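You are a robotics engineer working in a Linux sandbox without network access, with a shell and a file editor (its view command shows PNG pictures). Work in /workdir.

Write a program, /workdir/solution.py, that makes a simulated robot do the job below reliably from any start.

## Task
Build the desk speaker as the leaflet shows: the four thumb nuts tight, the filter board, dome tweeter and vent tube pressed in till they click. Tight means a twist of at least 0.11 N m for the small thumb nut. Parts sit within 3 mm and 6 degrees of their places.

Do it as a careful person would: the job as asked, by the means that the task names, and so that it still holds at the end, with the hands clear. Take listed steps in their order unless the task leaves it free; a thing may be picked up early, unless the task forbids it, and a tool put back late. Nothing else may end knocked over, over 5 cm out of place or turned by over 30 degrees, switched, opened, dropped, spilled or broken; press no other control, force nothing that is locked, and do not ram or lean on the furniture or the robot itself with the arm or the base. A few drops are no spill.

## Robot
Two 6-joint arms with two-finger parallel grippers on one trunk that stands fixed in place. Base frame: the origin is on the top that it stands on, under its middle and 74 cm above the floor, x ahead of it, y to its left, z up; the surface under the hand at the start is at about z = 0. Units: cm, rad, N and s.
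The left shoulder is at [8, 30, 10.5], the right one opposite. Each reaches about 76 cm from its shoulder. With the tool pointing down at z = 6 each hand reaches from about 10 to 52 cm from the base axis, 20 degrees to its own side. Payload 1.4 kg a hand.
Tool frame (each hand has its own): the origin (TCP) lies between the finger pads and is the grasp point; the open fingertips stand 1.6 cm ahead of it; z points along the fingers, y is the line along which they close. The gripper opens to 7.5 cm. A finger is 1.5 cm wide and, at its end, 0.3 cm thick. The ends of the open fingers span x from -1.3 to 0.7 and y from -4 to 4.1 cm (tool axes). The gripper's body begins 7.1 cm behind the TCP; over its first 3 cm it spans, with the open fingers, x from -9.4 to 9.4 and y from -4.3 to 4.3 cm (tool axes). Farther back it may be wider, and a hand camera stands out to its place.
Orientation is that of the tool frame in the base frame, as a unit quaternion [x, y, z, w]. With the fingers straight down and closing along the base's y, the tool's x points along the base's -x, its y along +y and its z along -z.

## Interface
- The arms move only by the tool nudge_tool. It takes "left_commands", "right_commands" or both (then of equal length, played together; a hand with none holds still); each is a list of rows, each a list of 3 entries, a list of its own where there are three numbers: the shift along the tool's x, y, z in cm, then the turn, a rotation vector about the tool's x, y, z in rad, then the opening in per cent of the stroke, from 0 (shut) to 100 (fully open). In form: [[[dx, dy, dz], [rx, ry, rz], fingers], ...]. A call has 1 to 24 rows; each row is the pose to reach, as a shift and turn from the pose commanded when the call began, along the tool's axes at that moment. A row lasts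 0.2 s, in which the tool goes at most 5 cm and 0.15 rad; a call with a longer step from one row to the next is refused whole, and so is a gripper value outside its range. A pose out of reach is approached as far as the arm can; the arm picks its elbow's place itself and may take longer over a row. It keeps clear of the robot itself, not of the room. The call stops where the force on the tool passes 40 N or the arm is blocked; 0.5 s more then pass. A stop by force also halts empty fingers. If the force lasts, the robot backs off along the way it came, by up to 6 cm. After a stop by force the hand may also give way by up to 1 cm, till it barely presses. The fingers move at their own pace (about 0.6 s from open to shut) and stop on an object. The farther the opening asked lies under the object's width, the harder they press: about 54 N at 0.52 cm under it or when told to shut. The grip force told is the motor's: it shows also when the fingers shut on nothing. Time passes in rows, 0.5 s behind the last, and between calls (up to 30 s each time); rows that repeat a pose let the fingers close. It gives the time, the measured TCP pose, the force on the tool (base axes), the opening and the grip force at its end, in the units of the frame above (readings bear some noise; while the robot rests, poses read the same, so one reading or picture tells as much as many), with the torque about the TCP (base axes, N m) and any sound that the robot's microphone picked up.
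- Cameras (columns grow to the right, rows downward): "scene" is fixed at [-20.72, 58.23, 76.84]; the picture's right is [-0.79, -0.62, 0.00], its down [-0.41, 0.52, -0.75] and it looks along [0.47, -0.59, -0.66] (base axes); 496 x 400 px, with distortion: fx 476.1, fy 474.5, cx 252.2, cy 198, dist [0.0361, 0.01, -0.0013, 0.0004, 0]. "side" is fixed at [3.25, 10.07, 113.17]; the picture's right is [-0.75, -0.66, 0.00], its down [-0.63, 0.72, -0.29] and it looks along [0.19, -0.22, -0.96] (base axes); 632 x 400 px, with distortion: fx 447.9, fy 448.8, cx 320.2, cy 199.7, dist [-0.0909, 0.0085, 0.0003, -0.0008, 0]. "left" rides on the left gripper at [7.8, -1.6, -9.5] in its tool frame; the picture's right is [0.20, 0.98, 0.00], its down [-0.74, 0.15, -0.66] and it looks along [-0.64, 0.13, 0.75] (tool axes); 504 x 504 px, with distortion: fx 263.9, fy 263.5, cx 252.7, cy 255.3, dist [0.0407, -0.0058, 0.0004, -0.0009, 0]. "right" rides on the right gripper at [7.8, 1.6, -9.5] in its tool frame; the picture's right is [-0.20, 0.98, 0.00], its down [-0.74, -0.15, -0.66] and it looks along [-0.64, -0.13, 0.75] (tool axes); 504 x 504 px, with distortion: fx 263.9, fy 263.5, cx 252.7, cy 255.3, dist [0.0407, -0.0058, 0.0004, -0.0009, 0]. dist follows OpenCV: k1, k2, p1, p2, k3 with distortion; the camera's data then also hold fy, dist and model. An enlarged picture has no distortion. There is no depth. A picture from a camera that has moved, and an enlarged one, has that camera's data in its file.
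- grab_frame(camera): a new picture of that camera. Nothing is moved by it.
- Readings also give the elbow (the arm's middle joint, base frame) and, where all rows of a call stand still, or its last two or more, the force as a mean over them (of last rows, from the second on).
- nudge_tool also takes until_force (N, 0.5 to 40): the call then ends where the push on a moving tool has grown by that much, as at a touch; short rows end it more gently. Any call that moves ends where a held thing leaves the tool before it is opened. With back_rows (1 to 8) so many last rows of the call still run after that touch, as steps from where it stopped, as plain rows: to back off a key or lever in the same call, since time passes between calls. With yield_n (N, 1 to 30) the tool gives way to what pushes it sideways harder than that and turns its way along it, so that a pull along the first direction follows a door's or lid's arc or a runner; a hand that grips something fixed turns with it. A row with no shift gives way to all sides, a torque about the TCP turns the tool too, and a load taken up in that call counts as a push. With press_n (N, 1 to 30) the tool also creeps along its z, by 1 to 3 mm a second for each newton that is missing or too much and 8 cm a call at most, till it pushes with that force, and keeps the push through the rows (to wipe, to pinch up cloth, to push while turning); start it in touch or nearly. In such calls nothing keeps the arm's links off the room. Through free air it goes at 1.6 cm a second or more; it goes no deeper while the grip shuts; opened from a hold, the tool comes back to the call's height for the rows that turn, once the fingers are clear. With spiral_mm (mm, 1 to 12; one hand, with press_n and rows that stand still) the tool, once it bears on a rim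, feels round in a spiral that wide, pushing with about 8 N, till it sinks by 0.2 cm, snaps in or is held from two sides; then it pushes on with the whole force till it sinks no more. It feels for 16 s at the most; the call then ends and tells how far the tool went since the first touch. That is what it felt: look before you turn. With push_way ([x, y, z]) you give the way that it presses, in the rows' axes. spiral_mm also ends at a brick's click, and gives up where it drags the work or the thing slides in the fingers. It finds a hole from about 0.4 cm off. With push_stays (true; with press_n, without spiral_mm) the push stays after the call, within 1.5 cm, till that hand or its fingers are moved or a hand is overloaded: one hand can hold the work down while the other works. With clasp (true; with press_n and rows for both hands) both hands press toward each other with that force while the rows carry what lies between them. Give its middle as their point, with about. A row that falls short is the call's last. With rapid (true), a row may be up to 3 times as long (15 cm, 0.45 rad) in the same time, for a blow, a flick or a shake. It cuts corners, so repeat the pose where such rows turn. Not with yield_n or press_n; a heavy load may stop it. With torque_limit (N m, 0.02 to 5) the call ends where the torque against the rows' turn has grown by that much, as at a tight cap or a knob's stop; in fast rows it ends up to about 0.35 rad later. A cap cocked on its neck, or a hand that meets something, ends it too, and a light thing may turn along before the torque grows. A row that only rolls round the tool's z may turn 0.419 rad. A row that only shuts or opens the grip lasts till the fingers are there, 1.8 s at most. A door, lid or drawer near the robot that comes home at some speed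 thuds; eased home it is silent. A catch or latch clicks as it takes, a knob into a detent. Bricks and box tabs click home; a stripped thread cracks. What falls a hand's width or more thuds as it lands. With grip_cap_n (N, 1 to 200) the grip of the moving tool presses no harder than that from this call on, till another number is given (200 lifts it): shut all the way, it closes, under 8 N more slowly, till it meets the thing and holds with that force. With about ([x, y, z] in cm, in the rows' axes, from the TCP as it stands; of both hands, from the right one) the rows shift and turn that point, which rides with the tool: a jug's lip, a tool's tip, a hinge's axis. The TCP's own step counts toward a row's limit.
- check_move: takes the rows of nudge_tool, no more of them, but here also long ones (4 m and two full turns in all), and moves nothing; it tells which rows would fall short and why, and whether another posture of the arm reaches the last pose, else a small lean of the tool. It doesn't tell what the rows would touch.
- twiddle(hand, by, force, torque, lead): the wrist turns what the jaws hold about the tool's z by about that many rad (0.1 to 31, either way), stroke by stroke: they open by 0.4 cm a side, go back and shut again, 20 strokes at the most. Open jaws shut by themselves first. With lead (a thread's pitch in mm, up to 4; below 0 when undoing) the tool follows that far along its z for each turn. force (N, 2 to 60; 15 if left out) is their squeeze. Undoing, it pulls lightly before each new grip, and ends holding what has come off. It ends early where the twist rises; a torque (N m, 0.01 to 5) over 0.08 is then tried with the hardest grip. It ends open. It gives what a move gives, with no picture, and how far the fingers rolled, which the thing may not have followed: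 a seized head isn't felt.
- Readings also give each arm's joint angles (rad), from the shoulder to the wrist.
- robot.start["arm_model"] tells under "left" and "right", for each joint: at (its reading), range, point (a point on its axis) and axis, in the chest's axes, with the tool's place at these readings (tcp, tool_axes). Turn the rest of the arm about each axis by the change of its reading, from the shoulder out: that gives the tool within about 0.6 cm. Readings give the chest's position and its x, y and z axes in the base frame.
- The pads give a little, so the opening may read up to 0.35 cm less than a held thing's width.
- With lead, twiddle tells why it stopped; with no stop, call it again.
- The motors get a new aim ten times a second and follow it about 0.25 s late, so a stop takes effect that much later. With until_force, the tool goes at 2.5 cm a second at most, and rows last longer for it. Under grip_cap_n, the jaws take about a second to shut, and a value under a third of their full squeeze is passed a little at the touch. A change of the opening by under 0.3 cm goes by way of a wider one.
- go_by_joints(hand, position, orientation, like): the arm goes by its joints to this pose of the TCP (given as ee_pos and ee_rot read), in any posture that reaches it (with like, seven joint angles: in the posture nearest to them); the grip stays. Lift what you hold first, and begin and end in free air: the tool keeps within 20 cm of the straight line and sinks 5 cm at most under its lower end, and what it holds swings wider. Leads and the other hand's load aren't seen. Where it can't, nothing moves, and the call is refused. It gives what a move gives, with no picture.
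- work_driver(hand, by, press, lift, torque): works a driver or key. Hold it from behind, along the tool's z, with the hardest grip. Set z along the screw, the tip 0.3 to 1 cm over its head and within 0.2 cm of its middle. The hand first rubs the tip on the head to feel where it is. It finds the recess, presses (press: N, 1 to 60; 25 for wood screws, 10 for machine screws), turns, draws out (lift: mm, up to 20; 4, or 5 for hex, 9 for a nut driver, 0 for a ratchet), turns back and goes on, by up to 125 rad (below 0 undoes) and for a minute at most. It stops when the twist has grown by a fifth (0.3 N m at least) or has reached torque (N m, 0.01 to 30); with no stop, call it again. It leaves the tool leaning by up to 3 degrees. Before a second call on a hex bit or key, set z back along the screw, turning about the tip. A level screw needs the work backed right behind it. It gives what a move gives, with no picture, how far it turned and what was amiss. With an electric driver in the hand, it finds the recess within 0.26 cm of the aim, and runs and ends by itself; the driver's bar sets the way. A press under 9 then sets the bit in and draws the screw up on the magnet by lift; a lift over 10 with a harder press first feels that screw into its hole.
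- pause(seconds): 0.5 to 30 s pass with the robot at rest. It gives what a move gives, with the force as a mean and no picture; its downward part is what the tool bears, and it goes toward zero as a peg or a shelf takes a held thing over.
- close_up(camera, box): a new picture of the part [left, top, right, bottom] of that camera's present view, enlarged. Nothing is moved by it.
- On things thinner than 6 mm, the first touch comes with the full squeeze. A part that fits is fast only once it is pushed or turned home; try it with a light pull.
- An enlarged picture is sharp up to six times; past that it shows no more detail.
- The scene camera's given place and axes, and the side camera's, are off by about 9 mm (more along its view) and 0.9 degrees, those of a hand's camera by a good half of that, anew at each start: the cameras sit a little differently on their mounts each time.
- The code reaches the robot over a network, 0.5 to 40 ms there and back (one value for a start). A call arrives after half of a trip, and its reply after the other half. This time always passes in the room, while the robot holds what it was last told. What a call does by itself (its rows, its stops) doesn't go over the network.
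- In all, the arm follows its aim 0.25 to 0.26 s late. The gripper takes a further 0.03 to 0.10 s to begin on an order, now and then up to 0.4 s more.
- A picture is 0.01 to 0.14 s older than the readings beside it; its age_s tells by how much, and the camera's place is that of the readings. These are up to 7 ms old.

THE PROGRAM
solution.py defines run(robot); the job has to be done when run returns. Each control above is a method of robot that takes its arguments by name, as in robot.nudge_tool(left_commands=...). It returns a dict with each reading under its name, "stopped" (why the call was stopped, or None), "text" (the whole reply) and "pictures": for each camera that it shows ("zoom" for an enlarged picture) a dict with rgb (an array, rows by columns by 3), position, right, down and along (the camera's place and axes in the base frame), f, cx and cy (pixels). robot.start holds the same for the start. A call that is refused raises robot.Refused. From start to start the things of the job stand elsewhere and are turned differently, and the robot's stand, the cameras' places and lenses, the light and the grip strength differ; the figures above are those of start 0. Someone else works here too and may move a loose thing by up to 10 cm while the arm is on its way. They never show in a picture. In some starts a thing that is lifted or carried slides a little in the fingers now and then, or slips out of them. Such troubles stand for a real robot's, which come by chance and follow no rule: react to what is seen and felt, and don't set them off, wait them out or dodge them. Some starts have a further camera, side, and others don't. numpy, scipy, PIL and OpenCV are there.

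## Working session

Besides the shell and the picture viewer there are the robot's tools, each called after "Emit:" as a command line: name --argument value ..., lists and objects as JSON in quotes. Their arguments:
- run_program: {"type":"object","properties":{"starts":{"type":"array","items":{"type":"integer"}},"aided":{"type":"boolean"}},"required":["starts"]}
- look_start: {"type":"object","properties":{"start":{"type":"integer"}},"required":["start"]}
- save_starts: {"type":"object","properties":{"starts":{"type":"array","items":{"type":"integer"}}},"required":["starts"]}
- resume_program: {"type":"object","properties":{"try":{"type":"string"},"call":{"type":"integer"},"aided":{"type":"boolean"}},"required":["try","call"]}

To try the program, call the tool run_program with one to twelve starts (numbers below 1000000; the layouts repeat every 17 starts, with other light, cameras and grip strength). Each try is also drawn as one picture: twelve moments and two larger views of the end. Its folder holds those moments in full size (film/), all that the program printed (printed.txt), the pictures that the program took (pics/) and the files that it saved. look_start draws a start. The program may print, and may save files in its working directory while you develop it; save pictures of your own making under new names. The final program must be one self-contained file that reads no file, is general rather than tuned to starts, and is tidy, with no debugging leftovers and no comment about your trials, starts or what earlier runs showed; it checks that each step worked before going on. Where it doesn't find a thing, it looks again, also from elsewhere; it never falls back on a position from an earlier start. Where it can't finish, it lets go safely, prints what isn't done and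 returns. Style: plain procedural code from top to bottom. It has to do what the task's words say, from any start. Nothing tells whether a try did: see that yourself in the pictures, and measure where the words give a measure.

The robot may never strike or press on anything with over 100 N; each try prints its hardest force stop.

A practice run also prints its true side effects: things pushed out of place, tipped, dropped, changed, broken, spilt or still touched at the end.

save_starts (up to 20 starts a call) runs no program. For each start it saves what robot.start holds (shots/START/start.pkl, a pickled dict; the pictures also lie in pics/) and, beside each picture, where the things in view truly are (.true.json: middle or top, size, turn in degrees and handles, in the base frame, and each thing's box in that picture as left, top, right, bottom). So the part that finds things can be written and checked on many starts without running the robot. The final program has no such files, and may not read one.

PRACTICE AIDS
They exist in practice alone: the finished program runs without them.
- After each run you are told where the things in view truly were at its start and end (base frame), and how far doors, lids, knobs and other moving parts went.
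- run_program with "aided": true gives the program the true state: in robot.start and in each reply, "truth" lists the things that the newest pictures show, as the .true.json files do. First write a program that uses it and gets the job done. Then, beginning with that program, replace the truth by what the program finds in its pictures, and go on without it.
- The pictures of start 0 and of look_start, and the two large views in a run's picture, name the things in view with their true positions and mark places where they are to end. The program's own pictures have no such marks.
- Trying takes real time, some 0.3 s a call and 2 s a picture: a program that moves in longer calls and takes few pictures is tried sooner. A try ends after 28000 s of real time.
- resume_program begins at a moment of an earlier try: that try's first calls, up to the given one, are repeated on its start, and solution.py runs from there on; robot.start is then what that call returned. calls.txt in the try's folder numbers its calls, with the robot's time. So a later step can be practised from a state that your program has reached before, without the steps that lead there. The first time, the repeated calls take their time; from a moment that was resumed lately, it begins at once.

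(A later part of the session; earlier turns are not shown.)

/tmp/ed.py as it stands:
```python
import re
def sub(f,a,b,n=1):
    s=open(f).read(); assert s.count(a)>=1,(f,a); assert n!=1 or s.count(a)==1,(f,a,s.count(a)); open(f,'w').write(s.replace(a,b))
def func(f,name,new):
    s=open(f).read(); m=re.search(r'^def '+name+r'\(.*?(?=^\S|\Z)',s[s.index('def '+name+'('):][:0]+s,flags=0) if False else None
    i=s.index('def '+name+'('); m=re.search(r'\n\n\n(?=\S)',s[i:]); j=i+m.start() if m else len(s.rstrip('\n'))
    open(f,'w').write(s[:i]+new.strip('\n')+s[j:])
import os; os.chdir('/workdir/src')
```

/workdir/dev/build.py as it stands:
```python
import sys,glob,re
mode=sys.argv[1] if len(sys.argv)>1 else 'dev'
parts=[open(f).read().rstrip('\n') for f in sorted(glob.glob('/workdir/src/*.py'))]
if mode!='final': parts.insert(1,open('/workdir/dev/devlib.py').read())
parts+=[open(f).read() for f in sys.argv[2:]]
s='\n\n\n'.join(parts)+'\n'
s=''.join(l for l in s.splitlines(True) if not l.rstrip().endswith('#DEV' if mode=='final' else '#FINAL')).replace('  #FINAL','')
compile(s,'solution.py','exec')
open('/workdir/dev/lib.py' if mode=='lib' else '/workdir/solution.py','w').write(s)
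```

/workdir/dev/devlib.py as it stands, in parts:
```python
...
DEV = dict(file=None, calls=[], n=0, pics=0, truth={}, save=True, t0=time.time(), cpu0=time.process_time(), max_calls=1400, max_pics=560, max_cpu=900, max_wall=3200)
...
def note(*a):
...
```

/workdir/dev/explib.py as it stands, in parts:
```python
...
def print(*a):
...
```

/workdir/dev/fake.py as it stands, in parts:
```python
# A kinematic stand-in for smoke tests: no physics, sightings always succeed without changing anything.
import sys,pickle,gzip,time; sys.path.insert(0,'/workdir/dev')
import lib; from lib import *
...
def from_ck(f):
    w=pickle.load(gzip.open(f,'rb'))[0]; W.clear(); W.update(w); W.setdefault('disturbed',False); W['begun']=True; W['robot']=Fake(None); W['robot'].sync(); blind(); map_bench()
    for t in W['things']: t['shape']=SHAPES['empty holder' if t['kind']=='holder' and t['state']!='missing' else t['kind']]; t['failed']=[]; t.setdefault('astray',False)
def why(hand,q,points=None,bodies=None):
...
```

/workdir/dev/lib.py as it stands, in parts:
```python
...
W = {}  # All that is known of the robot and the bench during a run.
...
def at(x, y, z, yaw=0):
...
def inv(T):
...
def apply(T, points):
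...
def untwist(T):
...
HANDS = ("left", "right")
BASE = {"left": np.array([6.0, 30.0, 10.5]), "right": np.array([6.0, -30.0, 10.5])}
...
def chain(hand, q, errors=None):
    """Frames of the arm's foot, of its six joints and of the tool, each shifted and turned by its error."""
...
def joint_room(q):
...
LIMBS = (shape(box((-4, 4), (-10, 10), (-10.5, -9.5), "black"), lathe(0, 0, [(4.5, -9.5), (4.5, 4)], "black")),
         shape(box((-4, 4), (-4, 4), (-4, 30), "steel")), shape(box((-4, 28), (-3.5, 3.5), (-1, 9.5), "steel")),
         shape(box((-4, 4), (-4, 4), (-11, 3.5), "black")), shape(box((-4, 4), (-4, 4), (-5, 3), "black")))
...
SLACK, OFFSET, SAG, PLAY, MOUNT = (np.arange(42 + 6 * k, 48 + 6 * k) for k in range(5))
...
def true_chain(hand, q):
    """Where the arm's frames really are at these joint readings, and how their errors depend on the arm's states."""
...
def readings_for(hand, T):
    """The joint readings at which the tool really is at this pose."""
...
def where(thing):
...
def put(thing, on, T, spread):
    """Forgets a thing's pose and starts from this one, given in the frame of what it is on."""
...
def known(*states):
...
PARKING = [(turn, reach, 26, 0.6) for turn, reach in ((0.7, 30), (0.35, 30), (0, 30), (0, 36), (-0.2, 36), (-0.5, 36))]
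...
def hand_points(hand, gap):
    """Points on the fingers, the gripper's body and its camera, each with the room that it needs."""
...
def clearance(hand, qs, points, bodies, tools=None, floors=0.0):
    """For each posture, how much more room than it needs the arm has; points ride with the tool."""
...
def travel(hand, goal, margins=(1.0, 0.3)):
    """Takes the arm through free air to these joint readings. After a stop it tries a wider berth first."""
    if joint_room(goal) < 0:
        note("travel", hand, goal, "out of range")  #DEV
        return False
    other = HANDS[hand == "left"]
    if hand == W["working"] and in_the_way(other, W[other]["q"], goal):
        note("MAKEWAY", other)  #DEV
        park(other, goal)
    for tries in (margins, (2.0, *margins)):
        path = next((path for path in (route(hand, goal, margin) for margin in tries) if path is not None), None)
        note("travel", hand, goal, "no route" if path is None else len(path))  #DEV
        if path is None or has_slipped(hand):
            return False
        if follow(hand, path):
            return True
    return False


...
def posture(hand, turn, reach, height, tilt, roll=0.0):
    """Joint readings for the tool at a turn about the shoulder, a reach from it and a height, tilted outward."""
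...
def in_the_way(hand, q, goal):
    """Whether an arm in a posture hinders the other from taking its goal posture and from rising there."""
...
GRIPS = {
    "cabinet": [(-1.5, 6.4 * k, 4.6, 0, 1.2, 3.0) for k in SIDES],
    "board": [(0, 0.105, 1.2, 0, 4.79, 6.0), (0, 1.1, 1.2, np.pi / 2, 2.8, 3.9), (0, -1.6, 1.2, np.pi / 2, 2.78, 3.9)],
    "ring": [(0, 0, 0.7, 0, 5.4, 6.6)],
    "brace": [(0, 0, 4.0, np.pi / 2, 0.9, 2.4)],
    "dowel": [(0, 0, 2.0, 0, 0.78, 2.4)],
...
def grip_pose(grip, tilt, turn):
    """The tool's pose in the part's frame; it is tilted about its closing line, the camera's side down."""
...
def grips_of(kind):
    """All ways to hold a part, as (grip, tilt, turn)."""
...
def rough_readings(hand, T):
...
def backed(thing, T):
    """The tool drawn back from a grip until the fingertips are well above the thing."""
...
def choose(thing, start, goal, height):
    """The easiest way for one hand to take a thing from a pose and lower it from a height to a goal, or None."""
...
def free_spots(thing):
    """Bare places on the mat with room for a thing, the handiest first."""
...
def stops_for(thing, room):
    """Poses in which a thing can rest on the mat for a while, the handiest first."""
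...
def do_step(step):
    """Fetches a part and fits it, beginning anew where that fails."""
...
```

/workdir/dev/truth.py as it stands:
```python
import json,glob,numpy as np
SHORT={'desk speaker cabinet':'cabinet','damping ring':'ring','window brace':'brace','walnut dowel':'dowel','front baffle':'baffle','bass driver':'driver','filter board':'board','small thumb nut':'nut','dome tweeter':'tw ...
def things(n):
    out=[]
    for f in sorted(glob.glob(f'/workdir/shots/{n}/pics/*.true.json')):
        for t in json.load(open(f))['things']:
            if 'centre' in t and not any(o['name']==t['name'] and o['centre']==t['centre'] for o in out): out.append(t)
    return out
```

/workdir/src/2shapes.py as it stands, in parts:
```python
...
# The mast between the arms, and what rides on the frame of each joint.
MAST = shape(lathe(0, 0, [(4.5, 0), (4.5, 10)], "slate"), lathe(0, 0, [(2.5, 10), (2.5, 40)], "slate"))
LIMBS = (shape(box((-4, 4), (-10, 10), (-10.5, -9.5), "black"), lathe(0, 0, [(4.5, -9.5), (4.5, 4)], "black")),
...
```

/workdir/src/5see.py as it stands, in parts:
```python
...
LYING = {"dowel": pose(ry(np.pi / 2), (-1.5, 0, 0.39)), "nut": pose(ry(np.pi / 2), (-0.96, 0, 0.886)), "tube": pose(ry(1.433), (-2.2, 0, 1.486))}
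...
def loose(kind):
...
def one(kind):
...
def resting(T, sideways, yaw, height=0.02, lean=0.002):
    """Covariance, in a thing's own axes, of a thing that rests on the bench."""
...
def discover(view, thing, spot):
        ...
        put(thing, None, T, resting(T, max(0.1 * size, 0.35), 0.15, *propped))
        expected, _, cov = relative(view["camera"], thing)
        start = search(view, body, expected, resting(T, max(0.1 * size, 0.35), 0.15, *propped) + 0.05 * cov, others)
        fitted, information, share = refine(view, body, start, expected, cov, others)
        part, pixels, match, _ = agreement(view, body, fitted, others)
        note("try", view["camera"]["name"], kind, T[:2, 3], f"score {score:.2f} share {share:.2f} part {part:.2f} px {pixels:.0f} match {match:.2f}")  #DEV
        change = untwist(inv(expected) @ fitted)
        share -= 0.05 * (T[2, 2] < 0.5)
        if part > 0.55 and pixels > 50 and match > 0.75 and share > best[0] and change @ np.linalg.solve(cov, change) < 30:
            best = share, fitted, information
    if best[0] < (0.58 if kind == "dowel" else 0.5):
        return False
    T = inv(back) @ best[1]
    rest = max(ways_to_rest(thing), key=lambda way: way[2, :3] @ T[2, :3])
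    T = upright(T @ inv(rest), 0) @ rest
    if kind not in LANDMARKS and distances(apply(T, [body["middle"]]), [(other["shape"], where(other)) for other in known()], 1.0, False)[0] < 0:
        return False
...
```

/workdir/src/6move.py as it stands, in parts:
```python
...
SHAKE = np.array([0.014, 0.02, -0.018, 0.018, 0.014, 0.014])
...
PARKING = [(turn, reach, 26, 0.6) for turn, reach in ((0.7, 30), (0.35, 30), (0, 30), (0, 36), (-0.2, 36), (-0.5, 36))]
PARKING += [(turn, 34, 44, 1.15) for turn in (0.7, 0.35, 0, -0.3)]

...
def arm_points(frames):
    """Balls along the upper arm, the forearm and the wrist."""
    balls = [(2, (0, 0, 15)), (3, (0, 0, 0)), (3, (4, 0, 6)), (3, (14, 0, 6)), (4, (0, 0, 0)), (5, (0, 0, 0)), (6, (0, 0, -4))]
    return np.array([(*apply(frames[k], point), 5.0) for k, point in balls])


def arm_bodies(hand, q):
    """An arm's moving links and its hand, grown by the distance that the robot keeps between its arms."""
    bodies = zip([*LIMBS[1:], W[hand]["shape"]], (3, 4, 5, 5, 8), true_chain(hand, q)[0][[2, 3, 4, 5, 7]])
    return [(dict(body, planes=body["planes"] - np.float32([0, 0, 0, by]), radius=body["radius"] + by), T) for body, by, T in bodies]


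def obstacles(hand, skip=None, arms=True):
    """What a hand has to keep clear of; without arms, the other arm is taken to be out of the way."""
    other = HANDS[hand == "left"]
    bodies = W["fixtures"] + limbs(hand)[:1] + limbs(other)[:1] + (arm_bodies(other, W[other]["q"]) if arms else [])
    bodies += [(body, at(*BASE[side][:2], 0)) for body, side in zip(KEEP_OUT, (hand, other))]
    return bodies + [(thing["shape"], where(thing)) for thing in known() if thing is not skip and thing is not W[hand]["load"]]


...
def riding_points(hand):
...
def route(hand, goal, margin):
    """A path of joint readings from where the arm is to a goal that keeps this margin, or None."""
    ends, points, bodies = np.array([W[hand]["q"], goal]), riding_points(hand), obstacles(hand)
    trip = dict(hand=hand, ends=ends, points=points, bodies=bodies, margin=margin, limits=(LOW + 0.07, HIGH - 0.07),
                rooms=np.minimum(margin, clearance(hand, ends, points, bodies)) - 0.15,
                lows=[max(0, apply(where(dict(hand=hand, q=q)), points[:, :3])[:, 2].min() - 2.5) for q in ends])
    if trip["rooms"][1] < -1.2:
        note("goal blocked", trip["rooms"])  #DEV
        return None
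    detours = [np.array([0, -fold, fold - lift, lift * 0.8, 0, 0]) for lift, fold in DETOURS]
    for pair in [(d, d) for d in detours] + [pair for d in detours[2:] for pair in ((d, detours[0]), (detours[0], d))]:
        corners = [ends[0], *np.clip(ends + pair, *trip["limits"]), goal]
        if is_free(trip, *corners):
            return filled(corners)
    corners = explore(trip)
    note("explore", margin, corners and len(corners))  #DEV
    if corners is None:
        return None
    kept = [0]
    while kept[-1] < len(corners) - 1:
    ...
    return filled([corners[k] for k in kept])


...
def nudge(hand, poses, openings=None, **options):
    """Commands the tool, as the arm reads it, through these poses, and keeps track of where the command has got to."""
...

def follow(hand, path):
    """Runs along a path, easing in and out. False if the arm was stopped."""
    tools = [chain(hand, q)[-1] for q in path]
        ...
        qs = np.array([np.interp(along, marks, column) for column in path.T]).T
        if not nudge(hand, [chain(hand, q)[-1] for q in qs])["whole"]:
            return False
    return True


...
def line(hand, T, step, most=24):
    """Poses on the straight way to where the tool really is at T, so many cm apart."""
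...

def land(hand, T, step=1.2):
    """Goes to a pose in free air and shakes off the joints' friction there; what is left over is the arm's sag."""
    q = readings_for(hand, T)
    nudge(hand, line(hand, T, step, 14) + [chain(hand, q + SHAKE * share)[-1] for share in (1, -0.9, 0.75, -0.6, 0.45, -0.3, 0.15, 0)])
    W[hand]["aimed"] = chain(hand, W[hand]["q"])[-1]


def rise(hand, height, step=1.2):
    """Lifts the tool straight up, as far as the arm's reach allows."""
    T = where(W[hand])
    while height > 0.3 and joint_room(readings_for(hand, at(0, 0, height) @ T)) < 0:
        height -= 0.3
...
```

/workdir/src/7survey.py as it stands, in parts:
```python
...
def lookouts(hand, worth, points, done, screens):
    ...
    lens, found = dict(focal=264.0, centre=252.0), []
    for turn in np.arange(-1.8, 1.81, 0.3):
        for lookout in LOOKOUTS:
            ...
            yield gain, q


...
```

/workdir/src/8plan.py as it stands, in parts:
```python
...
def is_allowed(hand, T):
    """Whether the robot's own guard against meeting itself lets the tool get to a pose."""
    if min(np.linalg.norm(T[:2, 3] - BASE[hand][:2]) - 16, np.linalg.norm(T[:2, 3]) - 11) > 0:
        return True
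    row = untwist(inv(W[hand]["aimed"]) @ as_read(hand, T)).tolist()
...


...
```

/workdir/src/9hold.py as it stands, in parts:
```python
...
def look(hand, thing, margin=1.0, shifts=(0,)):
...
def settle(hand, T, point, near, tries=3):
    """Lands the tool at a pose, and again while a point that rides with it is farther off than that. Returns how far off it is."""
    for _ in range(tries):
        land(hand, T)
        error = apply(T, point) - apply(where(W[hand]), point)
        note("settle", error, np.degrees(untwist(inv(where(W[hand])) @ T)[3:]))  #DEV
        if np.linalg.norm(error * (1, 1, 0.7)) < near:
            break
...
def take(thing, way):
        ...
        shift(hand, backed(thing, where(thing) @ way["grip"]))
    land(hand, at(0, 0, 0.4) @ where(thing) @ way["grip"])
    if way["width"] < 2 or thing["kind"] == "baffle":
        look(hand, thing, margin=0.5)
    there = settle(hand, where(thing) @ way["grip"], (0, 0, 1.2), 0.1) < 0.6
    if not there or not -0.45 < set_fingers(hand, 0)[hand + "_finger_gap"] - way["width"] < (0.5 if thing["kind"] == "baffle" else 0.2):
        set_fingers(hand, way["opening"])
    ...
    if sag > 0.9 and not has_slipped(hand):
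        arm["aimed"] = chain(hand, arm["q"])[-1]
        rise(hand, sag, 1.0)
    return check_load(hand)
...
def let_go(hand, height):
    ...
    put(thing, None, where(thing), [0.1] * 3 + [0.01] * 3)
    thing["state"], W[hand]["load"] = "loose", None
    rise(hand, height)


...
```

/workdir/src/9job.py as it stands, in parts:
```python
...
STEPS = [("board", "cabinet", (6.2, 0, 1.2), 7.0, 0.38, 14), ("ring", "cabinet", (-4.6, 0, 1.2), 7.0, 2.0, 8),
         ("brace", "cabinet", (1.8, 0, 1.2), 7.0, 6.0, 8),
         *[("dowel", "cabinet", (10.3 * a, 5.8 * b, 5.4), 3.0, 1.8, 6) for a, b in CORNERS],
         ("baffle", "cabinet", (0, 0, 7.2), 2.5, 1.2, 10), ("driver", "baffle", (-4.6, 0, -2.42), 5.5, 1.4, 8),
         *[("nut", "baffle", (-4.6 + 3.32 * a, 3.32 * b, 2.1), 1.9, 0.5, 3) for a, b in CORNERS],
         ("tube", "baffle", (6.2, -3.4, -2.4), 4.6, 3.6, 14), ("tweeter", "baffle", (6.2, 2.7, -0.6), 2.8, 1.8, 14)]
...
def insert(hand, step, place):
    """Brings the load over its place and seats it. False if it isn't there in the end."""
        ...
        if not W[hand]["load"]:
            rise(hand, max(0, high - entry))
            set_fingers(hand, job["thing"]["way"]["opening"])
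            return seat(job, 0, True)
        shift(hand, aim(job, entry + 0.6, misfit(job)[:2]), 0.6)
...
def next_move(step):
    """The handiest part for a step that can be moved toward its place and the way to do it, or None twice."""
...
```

```bash
cd /workdir; cat > /tmp/e22.py <<'E'
import sys; sys.path.insert(0,'/tmp')
from ed import *
sub('2shapes.py','[(2.5, 10), (2.5, 40)]','[(2.7, 10), (2.7, 60)]')
sub('6move.py','''    balls = [(2, (0, 0, 15)), (3, (0, 0, 0)), (3, (4, 0, 6)), (3, (14, 0, 6)), (4, (0, 0, 0)), (5, (0, 0, 0)), (6, (0, 0, -4))]
''','''    balls = [(2, (0, 0, 15)), (2, (0, 0, 21)), (3, (0, 0, 0)), *[(3, (x, 0, 6)) for x in (4, 9.5, 15, 20.5, 26)], (5, (0, 0, 0)), (6, (0, 0, -4))]
''')
sub('6move.py','''def follow(hand, path):''','''def take_up_sag(hand, slack=0.5):
    """In free air, counts further moves from where the tool is, if that is off its aim by more than friction explains."""
    arm = W[hand]
    here = chain(hand, arm["q"])[-1]
    off = untwist(inv(arm["aimed"]) @ here)
    if max(np.linalg.norm(off[:3]), 20 * np.linalg.norm(off[3:])) > slack:
        note("sag", off)  #DEV
        arm["aimed"] = here


def follow(hand, path):''')
sub('6move.py','''        if not nudge(hand, [chain(hand, q)[-1] for q in qs])["whole"]:
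            return False
    return True''','''        take_up_sag(hand)
        if not nudge(hand, [chain(hand, q)[-1] for q in qs])["whole"]:
            return False
    take_up_sag(hand)
    return True''')
func('6move.py','land','''
def land(hand, T, step=1.2):
    """Goes to a pose and shakes off the joints' friction there; what is left over is the arm's sag. False if something holds the tool up."""
    q = readings_for(hand, T)
    reply = nudge(hand, line(hand, T, step, 14) + [chain(hand, q + SHAKE * share)[-1] for share in (1, -0.9, 0.75, -0.6, 0.45, -0.3, 0.15, 0)])
    if where(W[hand])[2, 3] > T[2, 3] + 0.6 and reply[hand + "_ft_force"][2] > 3.5:
        note("HELDUP")  #DEV
        return False
    take_up_sag(hand, 0)
    return True
''')
sub('6move.py','''        note("sag", off)  #DEV''','''        if slack: note("sag", off)  #DEV''')
sub('9hold.py','''        land(hand, T)
        error = apply(T, point)''','''        free = land(hand, T)
        error = apply(T, point)''')
sub('9hold.py','''        if np.linalg.norm(error * (1, 1, 0.7)) < near:''','''        if not free or np.linalg.norm(error * (1, 1, 0.7)) < near:''')
sub('9hold.py','''    land(hand, at(0, 0, 0.4) @ where(thing) @ way["grip"])
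    if way["width"] < 2 or thing["kind"] == "baffle":
        look(hand, thing, margin=0.5)
    there = settle(hand, where(thing) @ way["grip"], (0, 0, 1.2), 0.1) < 0.6
''','''    there = land(hand, at(0, 0, 0.4) @ where(thing) @ way["grip"])
    if way["width"] < 2 or thing["kind"] == "baffle":
        look(hand, thing, margin=0.5)
    there = there and settle(hand, where(thing) @ way["grip"], (0, 0, 1.2), 0.1) < 0.6
''')
sub('9hold.py','''        arm["aimed"] = chain(hand, arm["q"])[-1]
        rise(hand, sag, 1.0)''','''        take_up_sag(hand)
        rise(hand, sag, 1.0)''')
sub('9hold.py','''    thing["state"], W[hand]["load"] = "loose", None
    rise(hand, height)''','''    thing["state"], W[hand]["load"] = "loose", None
    rise(hand, height)
    take_up_sag(hand)''')
sub('9job.py','''            rise(hand, max(0, high - entry))
''','''            rise(hand, max(0, high - entry))
            take_up_sag(hand)
''')
sub('8plan.py','''    if min(np.linalg.norm(T[:2, 3] - BASE[hand][:2]) - 16, np.linalg.norm(T[:2, 3]) - 11) > 0:
        return True''','''    arm = np.linspace(BASE[hand][:2], T[:2, 3], 20)
    if np.linalg.norm(arm[-1] - arm[0]) > 16 and np.linalg.norm(arm, axis=1).min() > 11:
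        return True''')
sub('5see.py','''match > 0.75 and share > best[0]''','''match > (0.6 if kind == "dowel" else 0.7) and share > best[0]''')
sub('7survey.py','np.arange(-1.8, 1.81, 0.3)','np.arange(-2.1, 2.11, 0.3)')
E
python3 /tmp/e22.py; python3 dev/build.py lib
cat > /tmp/t8.py <<'E'
import sys; sys.path.insert(0,'/workdir/dev')
from fake import *
rng=np.random.default_rng(1); kind=sys.argv[1]; k={'dowel':3,'nut':9,'tube':13}[kind]
for run in ('017_start85','017_start88','017_start92','017_start95'):
  for n in range(3):
    from_ck(f'/workdir/runs/{run}/ck{k}.pkl'); lib.DEV['file']=open('/tmp/f%s.txt'%kind,'w'); lib.snap=lambda name,*a:dict(camera=W['cameras'][name])
    L=loose(kind); th=L[n%len(L)]
    for o in L:
        if o is not th: o['state']='missing'
    T=at(*where(th)[:2,3],0,rng.uniform(0,6.28))@LYING[kind]; put(th,None,T,resting(T,.05,.02)); out=[]; t=time.time()
    for r in range(3):
        _,w=next_move(STEPS[k+n%len(L)]); out.append(w and (w['hand'][0],round(np.degrees(w['way'][1])),w['final'],round(w['cost'],1)))
        if not w or w['final']: break
        put(th,None,w['goal'],resting(w['goal'],.05,.02))
    print(run,T[:2,3].round(0),where(one('cabinet'))[:2,3].round(0),out,round(time.time()-t),flush=True)
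E
sed -i 's/map_bench()$/lib.DEV["file"]=open("\/dev\/null","w"); map_bench()/' dev/fake.py
(timeout 200 python3 /tmp/t8.py dowel > /tmp/o1.txt 2>&1 &  timeout 200 python3 /tmp/t8.py nut > /tmp/o2.txt 2>&1; wait); cat /tmp/o1.txt /tmp/o2.txt
```

```text
017_start85 [ 28. -34.] [ 19. -13.] [None] 1
017_start85 [ 42. -36.] [ 19. -13.] [None] 6
017_start85 [ 23. -32.] [ 19. -13.] [('r', 56, True, np.float64(2.4))] 2
017_start88 [27. 11.] [15. -4.] [('r', 90, False, np.float64(3.1)), ('l', 56, True, np.float64(2.8))] 3
017_start88 [ 37. -15.] [15. -4.] [('r', 90, False, np.float64(3.2)), ('r', 56, True, np.float64(2.9))] 4
017_start88 [ 41. -15.] [15. -4.] [('r', 56, True, np.float64(2.3))] 0
017_start92 [ 20. -21.] [23. -5.] [('r', 64, True, np.float64(2.8))] 0
017_start92 [ 43. -21.] [23. -5.] [('r', 90, False, np.float64(3.0)), ('r', 56, True, np.float64(2.3))] 2
017_start92 [ 38. -45.] [23. -5.] [('r', 90, False, np.float64(2.9)), ('r', 56, True, np.float64(2.2))] 1
017_start95 [31. 27.] [34. 14.] [('l', 64, True, np.float64(2.4))] 0
017_start95 [50.  3.] [34. 14.] [('r', 56, True, np.float64(2.7))] 0
017_start95 [20. 10.] [34. 14.] [None] 3
017_start85 [ 51. -35.] [ 19. -13.] [None] 0
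017_start85 [ 46. -44.] [ 19. -13.] [None] 11
017_start85 [29. -5.] [ 19. -13.] [('l', 56, True, np.float64(2.8))] 0
017_start88 [ 29. -37.] [15. -4.] [('r', 64, True, np.float64(3.0))] 0
017_start88 [ 43. -42.] [15. -4.] [('r', 64, True, np.float64(3.5))] 0
017_start88 [31. -9.] [15. -4.] [None] 2
017_start92 [ 41. -11.] [23. -5.] [('r', 56, True, np.float64(2.7))] 0
017_start92 [ 54. -19.] [23. -5.] [None] 1
017_start92 [ 34. -41.] [23. -5.] [None] 0
017_start95 [14. 17.] [34. 14.] [None] 1
017_start95 [ 36. -14.] [34. 14.] [('r', 56, True, np.float64(2.4))] 0
017_start95 [25. -8.] [34. 14.] [('l', 56, True, np.float64(2.3))] 0
```

```bash
cd /workdir; cat > /tmp/t9.py <<'E'
import sys; sys.path.insert(0,'/workdir/dev')
from fake import *
import fake
from truth import things, SHORT
first=True
for run in sys.argv[1:]:
    s=int(run.split('start')[1])
    if first: from_ck(f'/workdir/runs/{run}/ck0.pkl'); first=False; _drag=lib.drag; lib.drag=lambda t:(setattr(W['robot'],'width',.6),_drag(t))[1]
    else:
        fake.blind=lambda:None; from_ck(f'/workdir/runs/{run}/ck0.pkl')
    f=f'/tmp/fake_{run}.txt'; lib.DEV['file']=open(f,'w'); lib.DEV['n']=0; lib.DEV['cpu0']=time.process_time()
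    lib.snap=lambda name,*a:dict(camera=W['cameras'][name])
    if s%17==13 and len(loose('dowel'))<4:
        th=next(x for x in known('missing') if x['kind']=='dowel'); put(th,None,at(-5.7,-4.6,0),[.05]*3+[.002]*3); th['state']='loose'
    print(s,'L%d'%(s%17),[t['kind'] for t in known('missing')],end=' ')
    for k,step in enumerate(STEPS):
        t=time.time(); ok=lib.do_step(step); print(f"{step[0][:3]}{'' if ok else '!!'}{time.time()-t:.0f}",end=' ',flush=True)
    txt=open(f).read(); print('| noroute',txt.count('no route'),'explore',txt.count('explore'),'makeway',txt.count('MAKEWAY'),'plans',txt.count('PLAN'),flush=True)
E
(timeout 400 python3 /tmp/t9.py 017_start{104,85,86,88,89,90} 015_start{54,56} > /tmp/o1.txt 2>&1 &  timeout 400 python3 /tmp/t9.py 017_start{98,92,94,95,101} 015_start{65,75,77,78} > /tmp/o2.txt 2>&1; wait); cat /tmp/o1.txt /tmp/o2.txt
```

```text
104 L2 [] boa17 rin5 bra0 dow1 dow3 dow1 dow1 baf0 dri3 nut2 nut1 nut2 nut2 tub0 twe2 | noroute 0 explore 7 makeway 2 plans 20
85 L0 [] boa0 rin1 bra0 dow1 dow1 dow0 dow0 baf1 dri1 nut2 nut2 nut2 nut2 tub0 twe1 | noroute 0 explore 2 makeway 0 plans 15
86 L1 [] boa0 rin1 bra0 dow1 dow1 dow1 dow0 baf1 dri1 nut2 nut1 nut2 nut2 tub0 twe1 | noroute 0 explore 0 makeway 0 plans 15
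88 L3 [] boa0 rin1 bra1 dow0 dow1 dow1 dow0 baf1 dri3 nut2 nut2 nut2 nut2 tub1 twe1 | noroute 0 explore 1 makeway 0 plans 15
89 L4 [] boa1 rin2 bra0 dow1 dow1 dow0 dow0 baf1 dri1 nut2 nut2 nut2 nut2 tub0 twe1 | noroute 0 explore 1 makeway 0 plans 16
90 L5 [] boa0 rin1 bra0 dow4 dow1 dow1 dow0 baf1 dri2 nut2 nut2 nut2 nut2 tub1 twe1 | noroute 0 explore 3 makeway 0 plans 15
54 L3 [] boa0 rin1 bra1 dow0 dow0 dow1 dow0 baf1 dri3 nut2 nut2 nut2 nut2 tub0 twe1 | noroute 0 explore 1 makeway 0 plans 15
56 L5 [] boa0 rin1 bra0 dow0 dow0 dow1 dow0 baf0 dri1 nut2 nut2 nut2 nut2 tub1 twe1 | noroute 0 explore 0 makeway 0 plans 15
98 L13 [] boa5 rin5 bra!!2 dow1 dow1 dow1 dow14 baf!!6 dri!!49 nut!!96 nut!!74 nut!!77 
```

```bash
cd /workdir; grep -E "PLAN|BRING|no route|blocked|MAKEWAY|DRAG" /tmp/fake_017_start98.txt | cut -c1-150 | head -40; grep -E "BRING|PLAN brace" runs/017_start98/log.txt
```

```text
[0] BRING ('left', 32, array([33., 27.,  0.]))
[12] PLAN board ('right', 0, 0, 12, False, 1.02)
[25] PLAN board ('left', 0, 16, 0, True, 1.15)
[41] PLAN ring ('left', 0, 0, 22, True, 0.55)
[54] PLAN brace ('left', 0, 0, 0, True, 0.99)
[54] MAKEWAY right
[54] goal blocked [ 0.85 -3.46]
[54] goal blocked [ 0.15 -3.46]
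[54] travel left [ 1.13  0.7   0.98  1.48  1.57 -0.46] no route
[54] PLAN brace ('left', 0, 0, 0, True, 2.39)
[54] MAKEWAY right
[54] goal blocked [ 0.85 -3.46]
[54] goal blocked [ 0.15 -3.46]
[54] travel left [ 1.13  0.7   0.98  1.48  1.57 -0.46] no route
[54] PLAN brace ('left', 0, 0, 0, True, 3.79)
[54] MAKEWAY right
[54] goal blocked [ 0.85 -3.46]
[54] goal blocked [ 0.15 -3.46]
[54] travel left [ 1.13  0.7   0.98  1.48  1.57 -0.46] no route
[54] PLAN brace ('left', 0, 0, 0, True, 5.19)
[54] MAKEWAY right
[54] goal blocked [ 0.85 -3.46]
[54] goal blocked [ 0.15 -3.46]
[54] travel left [ 1.13  0.7   0.98  1.48  1.57 -0.46] no route
[54] PLAN brace ('left', 0, 0, 0, True, 6.59)
[54] MAKEWAY right
[54] goal blocked [ 0.85 -3.46]
[54] goal blocked [ 0.15 -3.46]
[54] travel left [ 1.13  0.7   0.98  1.48  1.57 -0.46] no route
[54] PLAN brace ('left', 0, 0, 0, True, 7.99)
[54] MAKEWAY right
[54] goal blocked [ 0.85 -3.46]
[54] goal blocked [ 0.15 -3.46]
[54] travel left [ 1.13  0.7   0.98  1.48  1.57 -0.46] no route
[54] PLAN brace ('left', 0, 0, 0, True, 9.39)
[54] MAKEWAY right
[54] goal blocked [ 0.85 -3.46]
[54] goal blocked [ 0.15 -3.46]
[54] travel left [ 1.13  0.7   0.98  1.48  1.57 -0.46] no route
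[54] PLAN brace ('left', 0, 0, 0, True, 10.79)
[55] BRING ('left', 32, array([33., 27.,  0.]))
[140] PLAN brace ('left', 0, 0, 0, True, 0.93)
```

```bash
cd /workdir; cat > /tmp/q3.py <<'E'
import sys; sys.path.insert(0,'/workdir/dev')
from fake import *
from_ck('/workdir/runs/017_start98/ck2.pkl')
goal=np.array([1.13,0.7,0.98,1.48,1.57,-0.46]); print('right now',W['right']['q'],where(W['right'])[:3,3], 'goal tool',where(dict(hand='left',q=goal))[:3,3])
for turn,*rest in PARKING+[(t,r,h,ti) for t in (0,-0.15,0.15) for r,h,ti in((26,36,0.9),(42,36,1.0),(45,26,.7),(50,30,1.0),(20,20,0.2))]:
    q=posture('right',-turn,*rest); print(turn,rest,round(joint_room(q),2),in_the_way('right',q,goal),why('right',q)[0])
E
python3 /tmp/q3.py
```

```text
right now [-0.01 -0.15  1.5   1.19  1.52 -0.01] [ 36.26 -29.66  25.82] goal tool [24.52 -5.11  9.26]
0.7 [30, 26, 0.6] 0.34 False (-10.5, 'tool', 'tall', array([ 28., -55.,  34.]))
0.35 [30, 26, 0.6] 0.34 False (-1.5, 'tool', 'tall', array([ 35., -46.,  34.]))
0 [30, 26, 0.6] 0.34 True (2.0, 'arm', 'tall', array([  6., -30.,  25.]))
0 [36, 26, 0.6] 0.35 True (2.0, 'arm', 'tall', array([  9., -30.,  25.]))
-0.2 [36, 26, 0.6] 0.35 True (2.0, 'arm', 'tall', array([  9., -29.,  25.]))
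-0.5 [36, 26, 0.6] 0.35 True (2.0, 'arm', 'tall', array([  9., -28.,  25.]))
0.7 [34, 44, 1.15] 0.39 False (-2.8, 'tool', 'tall', array([ 25., -47.,  42.]))
0.35 [34, 44, 1.15] 0.39 False (0.8, 'tool', 'tall', array([ 32., -45.,  46.]))
0 [34, 44, 1.15] 0.39 True (2.0, 'arm', 'tall', array([  7., -30.,  25.]))
-0.3 [34, 44, 1.15] 0.39 True (2.0, 'arm', 'tall', array([  7., -30.,  25.]))
0 [26, 36, 0.9] 0.28 True (2.0, 'arm', 'tall', array([  3., -30.,  25.]))
0 [42, 36, 1.0] 0.54 False (2.0, 'arm', 'tall', array([ 10., -30.,  25.]))
0 [45, 26, 0.7] 0.44 False (2.0, 'arm', 'tall', array([ 13., -30.,  25.]))
0 [50, 30, 1.0] 0.6 False (2.0, 'arm', 'tall', array([ 12., -30.,  25.]))
0 [20, 20, 0.2] 0.09 True (0.6, 'tool', 'mat', array([ 26., -33.,  18.]))
-0.15 [26, 36, 0.9] 0.28 True (2.0, 'arm', 'tall', array([  3., -30.,  25.]))
-0.15 [42, 36, 1.0] 0.54 True (2.0, 'arm', 'tall', array([  9., -29.,  25.]))
-0.15 [45, 26, 0.7] 0.44 False (2.0, 'arm', 'tall', array([ 13., -29.,  25.]))
-0.15 [50, 30, 1.0] 0.6 False (2.0, 'arm', 'tall', array([ 12., -29.,  25.]))
-0.15 [20, 20, 0.2] 0.09 True (2.0, 'arm', 'tall', array([  4., -30.,  25.]))
0.15 [26, 36, 0.9] 0.28 True (2.0, 'arm', 'tall', array([  3., -29.,  25.]))
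0.15 [42, 36, 1.0] 0.54 False (2.0, 'arm', 'tall', array([ 10., -30.,  25.]))
0.15 [45, 26, 0.7] 0.44 False (-1.6, 'tool', 'mat', array([ 51., -39.,  24.]))
0.15 [50, 30, 1.0] 0.6 False (0.6, 'tool', 'mat', array([ 43., -35.,  26.]))
0.15 [20, 20, 0.2] 0.09 True (-2.1, 'tool', 'mat', array([ 26., -36.,  18.]))
```

```bash
cd /workdir; cat > /tmp/e23.py <<'E'
import sys; sys.path.insert(0,'/tmp')
from ed import *
func('6move.py','arm_bodies','''
def arm_bodies(hand, q, berth=1.0):
    """An arm's moving links and its hand, grown by a share of the distance that the robot keeps between its arms."""
    bodies = zip([*LIMBS[1:], W[hand]["shape"]], berth * np.array([3, 4, 5, 5, 6]), true_chain(hand, q)[0][[2, 3, 4, 5, 7]])
    return [(dict(body, planes=body["planes"] - np.float32([0, 0, 0, by]), radius=body["radius"] + by), T) for body, by, T in bodies]
''')
sub('6move.py','def obstacles(hand, skip=None, arms=True):','def obstacles(hand, skip=None, arms=True, berth=1.0):')
sub('6move.py','arm_bodies(other, W[other]["q"]) if arms','arm_bodies(other, W[other]["q"], berth) if arms')
sub('6move.py','riding_points(hand), obstacles(hand)\n','riding_points(hand), obstacles(hand, berth=min(1.0, margin))\n')
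sub('6move.py','PARKING += [(turn, 34, 44, 1.15) for turn in (0.7, 0.35, 0, -0.3)]','PARKING += [(turn, *rest) for turn in (0.6, 0.3, 0.15, 0, -0.2) for rest in ((34, 44, 1.15), (42, 36, 1.0), (50, 34, 1.1))]')
E
python3 /tmp/e23.py; python3 dev/build.py lib
(timeout 100 python3 /tmp/t9.py 017_start{92,94,95,101} > /tmp/o1.txt 2>&1 &  timeout 100 python3 /tmp/t9.py 017_start98 015_start{65,78} > /tmp/o2.txt 2>&1; wait); cat /tmp/o1.txt /tmp/o2.txt
```

```text
92 L7 [] boa1 rin1 bra0 dow2 dow1 dow0 dow0 baf1 dri1 nut3 nut3 nut2 nut3 tub1 twe1 | noroute 0 explore 2 makeway 0 plans 16
94 L9 ['dowel'] boa2 rin8 bra1 dow2 dow1 dow1 dow!!38 baf1 dri1 nut2 nut2 nut2 nut2 tub1 twe1 | noroute 1 explore 2 makeway 3 plans 16
95 L10 [] boa1 rin1 bra0 dow1 dow0 dow3 dow0 baf1 dri0 nut4 nut2 nut2 98 L13 [] boa6 rin3 bra0 dow1 dow1 dow1 dow44 baf!!6 
```

```bash
cd /workdir; grep -E "PLAN|BRING|no route|blocked|MAKEWAY|DRAG|explore" /tmp/fake_017_start98.txt | cut -c1-150 | sed -n 5,45p;  grep -E "PLAN (baffle|driver)" runs/017_start98/log.txt runs/015_start{30,47}/log.txt; cat /tmp/fake30.txt | grep -E "PLAN (baffle|driver)"
```

```text
[41] PLAN ring ('left', 0, 0, 22, True, 0.55)
[41] explore 1.0 5
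[47] explore 1.0 5
[56] PLAN brace ('left', 0, 0, 0, True, 0.99)
[56] MAKEWAY right
[69] PLAN dowel ('left', 0, 0, 21, True, 0.4)
[81] PLAN dowel ('left', 0, 16, 22, True, 0.97)
[93] PLAN dowel ('left', 0, 36, 20, True, 1.37)
[93] MAKEWAY right
[110] PLAN dowel ('right', 0, -16, 11, False, 1.44)
[111] explore 1.0 19
[117] explore 1.0 None
[117] explore 0.3 18
[124] PLAN dowel ('left', 0, 8, 21, True, 0.79)
[137] PLAN baffle None
[137] DRAG baffle False
[137] PLAN driver None
[137] DRAG driver ('right', array([-11.82, -10.78,  -0.  ]))
runs/017_start98/log.txt:[316] PLAN baffle ('right', 2, 40, 12, False, 2.86)
runs/017_start98/log.txt:[334] PLAN baffle ('left', 1, 8, 0, True, 1.62)
runs/017_start98/log.txt:[340] PLAN baffle ('left', 0, 16, 0, True, 2.04)
runs/017_start98/log.txt:[361] PLAN driver ('left', 0, 24, 23, True, 1.06)
[118] PLAN baffle ('right', 2, 40, 12, False, 2.75)
[130] PLAN baffle ('left', 0, 8, 0, True, 1.55)
[144] PLAN driver ('left', 0, 24, 0, True, 1.17)
```

```bash
cd /workdir; cat > /tmp/q4.py <<'E'
import sys; sys.path.insert(0,'/workdir/dev')
from fake import *
for k in (7,0):
  from_ck(f'/workdir/runs/017_start98/ck{k}.pkl')
  th=one('baffle'); start=where(th); t=time.time(); w=choose(th,start,start,3); print(k,start[:3,3],np.degrees(untwist(start)[3:]),w and (w['hand'],np.degrees(w['way'][1]),w['cost']),time.time()-t)
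  print(free_spots(th)[:12,:2].tolist())
  goal=where(one('cabinet'))@at(0,0,7.2)
  for stop in islice(stops_for(th,1.2),24):
    a=choose(th,start,stop,3); b=choose(th,stop,goal,2.5); print(stop[:2,3],round(np.degrees(untwist(stop)[5])),bool(a),bool(b),end='; ')
  print()
E
timeout 100 python3 /tmp/q4.py
```

```text
7 [ 73.74 -18.16   1.13] [  0.02   0.69 179.95] ('right', np.float64(44.0), np.float64(2.625735572787866)) 0.0758051872253418
[[42.0, 0.0], [42.0, -3.0], [42.0, 6.0], [42.0, 3.0], [42.0, 9.0], [45.0, 0.0], [45.0, -3.0], [45.0, 3.0], [42.0, -12.0], [42.0, -6.0], [45.0, -6.0], [39.0, -15.0]]
[42.  0.] 90 False True; [42.  0.] -90 True True; [42. -3.] 90 False True; [42. -3.] -90 True True; [42.  6.] 90 False True; [42.  6.] -90 True True; [42.  3.] 60 False True; [42.  3.] 90 False True; [42.  3.] 120 False True; [42.  3.] -120 False True; [42.  3.] -90 True True; [42.  3.] -60 True True; [45.  0.] 0 False True; [45.  0.] 30 False True; [45.  0.] 60 False True; [45.  0.] 90 False True; [45.  0.] 120 False True; [45.  0.] 150 True True; [45.  0.] 180 False True; [45.  0.] -150 False True; [45.  0.] -120 True True; [45.  0.] -90 True True; [45.  0.] -60 False True; [45.  0.] -30 False True; 
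0 [ 73.73 -18.08   1.18] [ -0.07   0.81 179.94] None 0.09377241134643555
[[39.0, 12.0], [39.0, 15.0], [39.0, 18.0], [36.0, 18.0], [36.0, 21.0], [39.0, 21.0], [33.0, 24.0], [30.0, 24.0], [36.0, 24.0], [30.0, 27.0], [27.0, 24.0], [33.0, 27.0]]
[39. 15.] 60 False True; [39. 15.] 120 False True; [39. 15.] -120 False False; [39. 15.] -60 False True; [39. 18.] 90 False True; [39. 18.] 120 False True; [39. 18.] 150 False False; [39. 18.] -90 False True; [39. 18.] -60 False True; [39. 18.] -30 False True; [36. 18.] 0 False True; [36. 18.] 90 False True; [36. 18.] 120 False True; [36. 18.] 180 False False; [36. 18.] -90 False True; [36. 18.] -60 False True; [36. 21.] 90 False True; [36. 21.] 120 False True; [36. 21.] 150 False False; [36. 21.] -90 False True; [36. 21.] -60 False True; [36. 21.] -30 False True; [39. 21.] 30 False True; [39. 21.] 90 False True; 
```

```bash
cd /workdir; cat > /tmp/q4.py <<'E'
import sys; sys.path.insert(0,'/workdir/dev')
from fake import *
for run,k in (('017_start98',7),('017_start98',0),('015_start30',0),('015_start47',0),('017_start87',7),('017_start104',0)):
  from_ck(f'/workdir/runs/{run}/ck{k}.pkl')
  th=one('baffle'); start=where(th); print(run,k,start[:3,3],W['x'][W['right']['states'][OFFSET]])
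  R=[]
  for hand in HANDS:
    B=obstacles(hand,th,arms=False)+[(th['shape'],start)]
    for way in grips_of('baffle'):
        G=grip_pose(*way); tools=[start@G,backed(th,start@G)]
        rm=min(joint_room(rough_readings(hand,T)) for T in tools)
        if rm>-.05 and (start@G)[2,2]<-.3:
            qs=[rough_readings(hand,T) for T in tools]; c=clearance(hand,qs,hand_points(hand,way[0][5]),B,tools).min()
            R.append((hand,GRIPS['baffle'].index(way[0]),round(np.degrees(way[1])),way[2],'room %.2f true %.2f clear %.2f'%(rm,min(joint_room(readings_for(hand,T)) for T in tools),c),qs[0]))
  for r in R[:12]: print('   ',*r)
E
timeout 100 python3 /tmp/q4.py
```

```text
017_start98 7 [ 73.74 -18.16   1.13] [ 0.01  0.01 -0.    0.01  0.04  0.01]
    right 2 40 12 room 0.21 true 0.23 clear 0.10 [0.22 1.06 0.71 0.67 1.68 0.16]
    right 2 44 12 room 0.44 true 0.46 clear 0.01 [0.22 0.96 0.94 0.47 1.69 0.16]
    right 2 48 12 room 0.61 true 0.63 clear -0.08 [0.23 0.89 1.11 0.3  1.71 0.15]
    right 2 56 12 room 0.87 true 0.88 clear -2.08 [ 0.24  0.8   1.37 -0.01  1.74  0.13]
    right 2 64 12 room 1.05 true 1.06 clear -4.22 [ 0.25  0.76  1.55 -0.3   1.76  0.1 ]
    right 3 64 12 room 0.19 true 0.19 clear -4.18 [0.1  1.22 0.69 0.1  1.63 0.03]
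017_start98 0 [ 73.73 -18.08   1.18] [ 0.01 -0.   -0.02  0.02  0.04  0.01]
    right 2 40 12 room 0.22 true 0.23 clear -0.95 [0.22 1.07 0.72 0.66 1.69 0.16]
    right 2 44 12 room 0.45 true 0.46 clear -1.10 [0.22 0.97 0.95 0.47 1.7  0.16]
    right 2 48 12 room 0.62 true 0.63 clear -1.27 [0.23 0.9  1.12 0.3  1.72 0.15]
    right 2 56 12 room 0.88 true 0.89 clear -2.05 [ 0.24  0.81  1.38 -0.01  1.74  0.13]
    right 2 64 12 room 1.07 true 1.07 clear -4.20 [ 0.25  0.77  1.57 -0.3   1.77  0.1 ]
    right 3 64 12 room 0.20 true 0.21 clear -4.14 [0.1  1.22 0.7  0.1  1.64 0.03]
015_start30 0 [ 73.66 -18.41   1.14] [ 0.01 -0.    0.    0.01  0.04  0.01]
    right 2 40 12 room 0.23 true 0.24 clear -0.99 [0.22 1.06 0.73 0.66 1.68 0.16]
    right 2 44 12 room 0.45 true 0.46 clear -1.13 [0.22 0.96 0.95 0.47 1.7  0.15]
    right 2 48 12 room 0.62 true 0.63 clear -1.29 [0.23 0.89 1.12 0.3  1.71 0.14]
    right 2 56 12 room 0.88 true 0.88 clear -2.12 [ 0.24  0.8   1.38 -0.01  1.74  0.12]
    right 2 64 12 room 1.06 true 1.06 clear -4.26 [ 0.25  0.77  1.56 -0.3   1.77  0.09]
    right 3 64 12 room 0.21 true 0.22 clear -4.19 [0.1  1.21 0.71 0.09 1.63 0.03]
015_start47 0 [ 73.71 -18.11   1.14] [ 0.01  0.   -0.01  0.02  0.04  0.01]
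    right 2 40 12 room 0.22 true 0.24 clear -0.96 [0.22 1.06 0.72 0.67 1.68 0.16]
    right 2 44 12 room 0.45 true 0.46 clear -1.13 [0.22 0.96 0.95 0.47 1.7  0.15]
    right 2 48 12 room 0.62 true 0.63 clear -1.30 [0.23 0.89 1.12 0.3  1.71 0.14]
    right 2 56 12 room 0.88 true 0.88 clear -2.08 [ 0.24  0.8   1.38 -0.01  1.74  0.12]
    right 2 64 12 room 1.06 true 1.07 clear -4.22 [ 0.25  0.77  1.56 -0.3   1.76  0.1 ]
    right 3 64 12 room 0.20 true 0.21 clear -4.18 [0.1  1.22 0.7  0.1  1.63 0.03]
017_start87 7 [ 65.27 -12.64   0.62] [ 0.    0.01  0.02 -0.03 -0.01 -0.01]
    left 2 64 12 room 0.29 true 0.29 clear -5.85 [0.84 1.17 0.79 0.16 2.35 0.45]
    right 1 48 12 room 0.03 true -0.09 clear -0.65 [ 0.18  1.12  0.62  0.92  0.86 -0.96]
    right 1 56 12 room 0.35 true 0.30 clear -2.81 [ 0.14  1.02  0.88  0.68  0.72 -0.93]
    right 1 64 12 room 0.52 true 0.51 clear -4.95 [ 0.11  0.98  1.05  0.43  0.6  -0.85]
    right 1 -32 0 room 0.01 true -0.28 clear -0.64 [0.13 1.15 0.64 1.07 1.08 2.02]
    right 1 -39 0 room 0.03 true 0.03 clear -0.81 [0.1  1.1  0.82 0.9  0.96 2.03]
    right 2 24 12 room 0.27 true 0.23 clear 0.25 [0.34 0.95 0.84 0.9  1.72 0.27]
    right 2 32 12 room 0.67 true 0.65 clear 0.24 [0.36 0.79 1.19 0.59 1.77 0.26]
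    right 2 36 12 room 0.82 true 0.80 clear 0.17 [0.36 0.73 1.32 0.45 1.79 0.26]
    right 2 40 12 room 0.94 true 0.92 clear 0.10 [0.37 0.68 1.44 0.31 1.81 0.25]
    right 2 44 12 room 1.05 true 1.03 clear -0.57 [0.38 0.64 1.55 0.17 1.83 0.24]
    right 2 48 12 room 1.14 true 1.13 clear -1.57 [0.39 0.61 1.64 0.03 1.85 0.22]
017_start104 0 [ 65.65 -12.57   0.72] [ 0.01 -0.01  0.01 -0.02 -0.   -0.  ]
    left 3 56 0 room 0.37 true 0.37 clear -3.79 [0.73 1.09 0.87 0.28 2.2  0.46]
    left 3 64 0 room 0.60 true 0.60 clear -5.89 [ 0.75  1.03  1.1  -0.05  2.28  0.38]
    right 2 48 0 room 0.12 true 0.12 clear -1.25 [0.29 1.17 0.62 0.48 1.77 0.16]
    right 2 56 0 room 0.52 true 0.52 clear -3.07 [0.29 1.02 1.02 0.09 1.8  0.13]
    right 2 64 0 room 0.74 true 0.74 clear -5.17 [ 0.3   0.97  1.24 -0.22  1.82  0.1 ]
    right 3 32 0 room 0.35 true 0.34 clear -0.64 [0.42 0.99 0.86 0.74 1.8  0.32]
    right 3 36 0 room 0.54 true 0.53 clear -0.58 [0.43 0.9  1.04 0.57 1.83 0.31]
    right 3 40 0 room 0.68 true 0.68 clear -0.82 [0.44 0.84 1.18 0.42 1.86 0.3 ]
    right 3 44 0 room 0.81 true 0.81 clear -0.60 [0.45 0.79 1.31 0.27 1.88 0.29]
    right 3 48 0 room 0.93 true 0.92 clear -1.61 [0.46 0.76 1.43 0.13 1.91 0.27]
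    right 3 56 0 room 1.12 true 1.11 clear -3.79 [ 0.48  0.71  1.62 -0.16  1.96  0.23]
    right 3 64 0 room 1.07 true 1.07 clear -5.89 [ 0.49  0.71  1.76 -0.45  2.    0.18]
```

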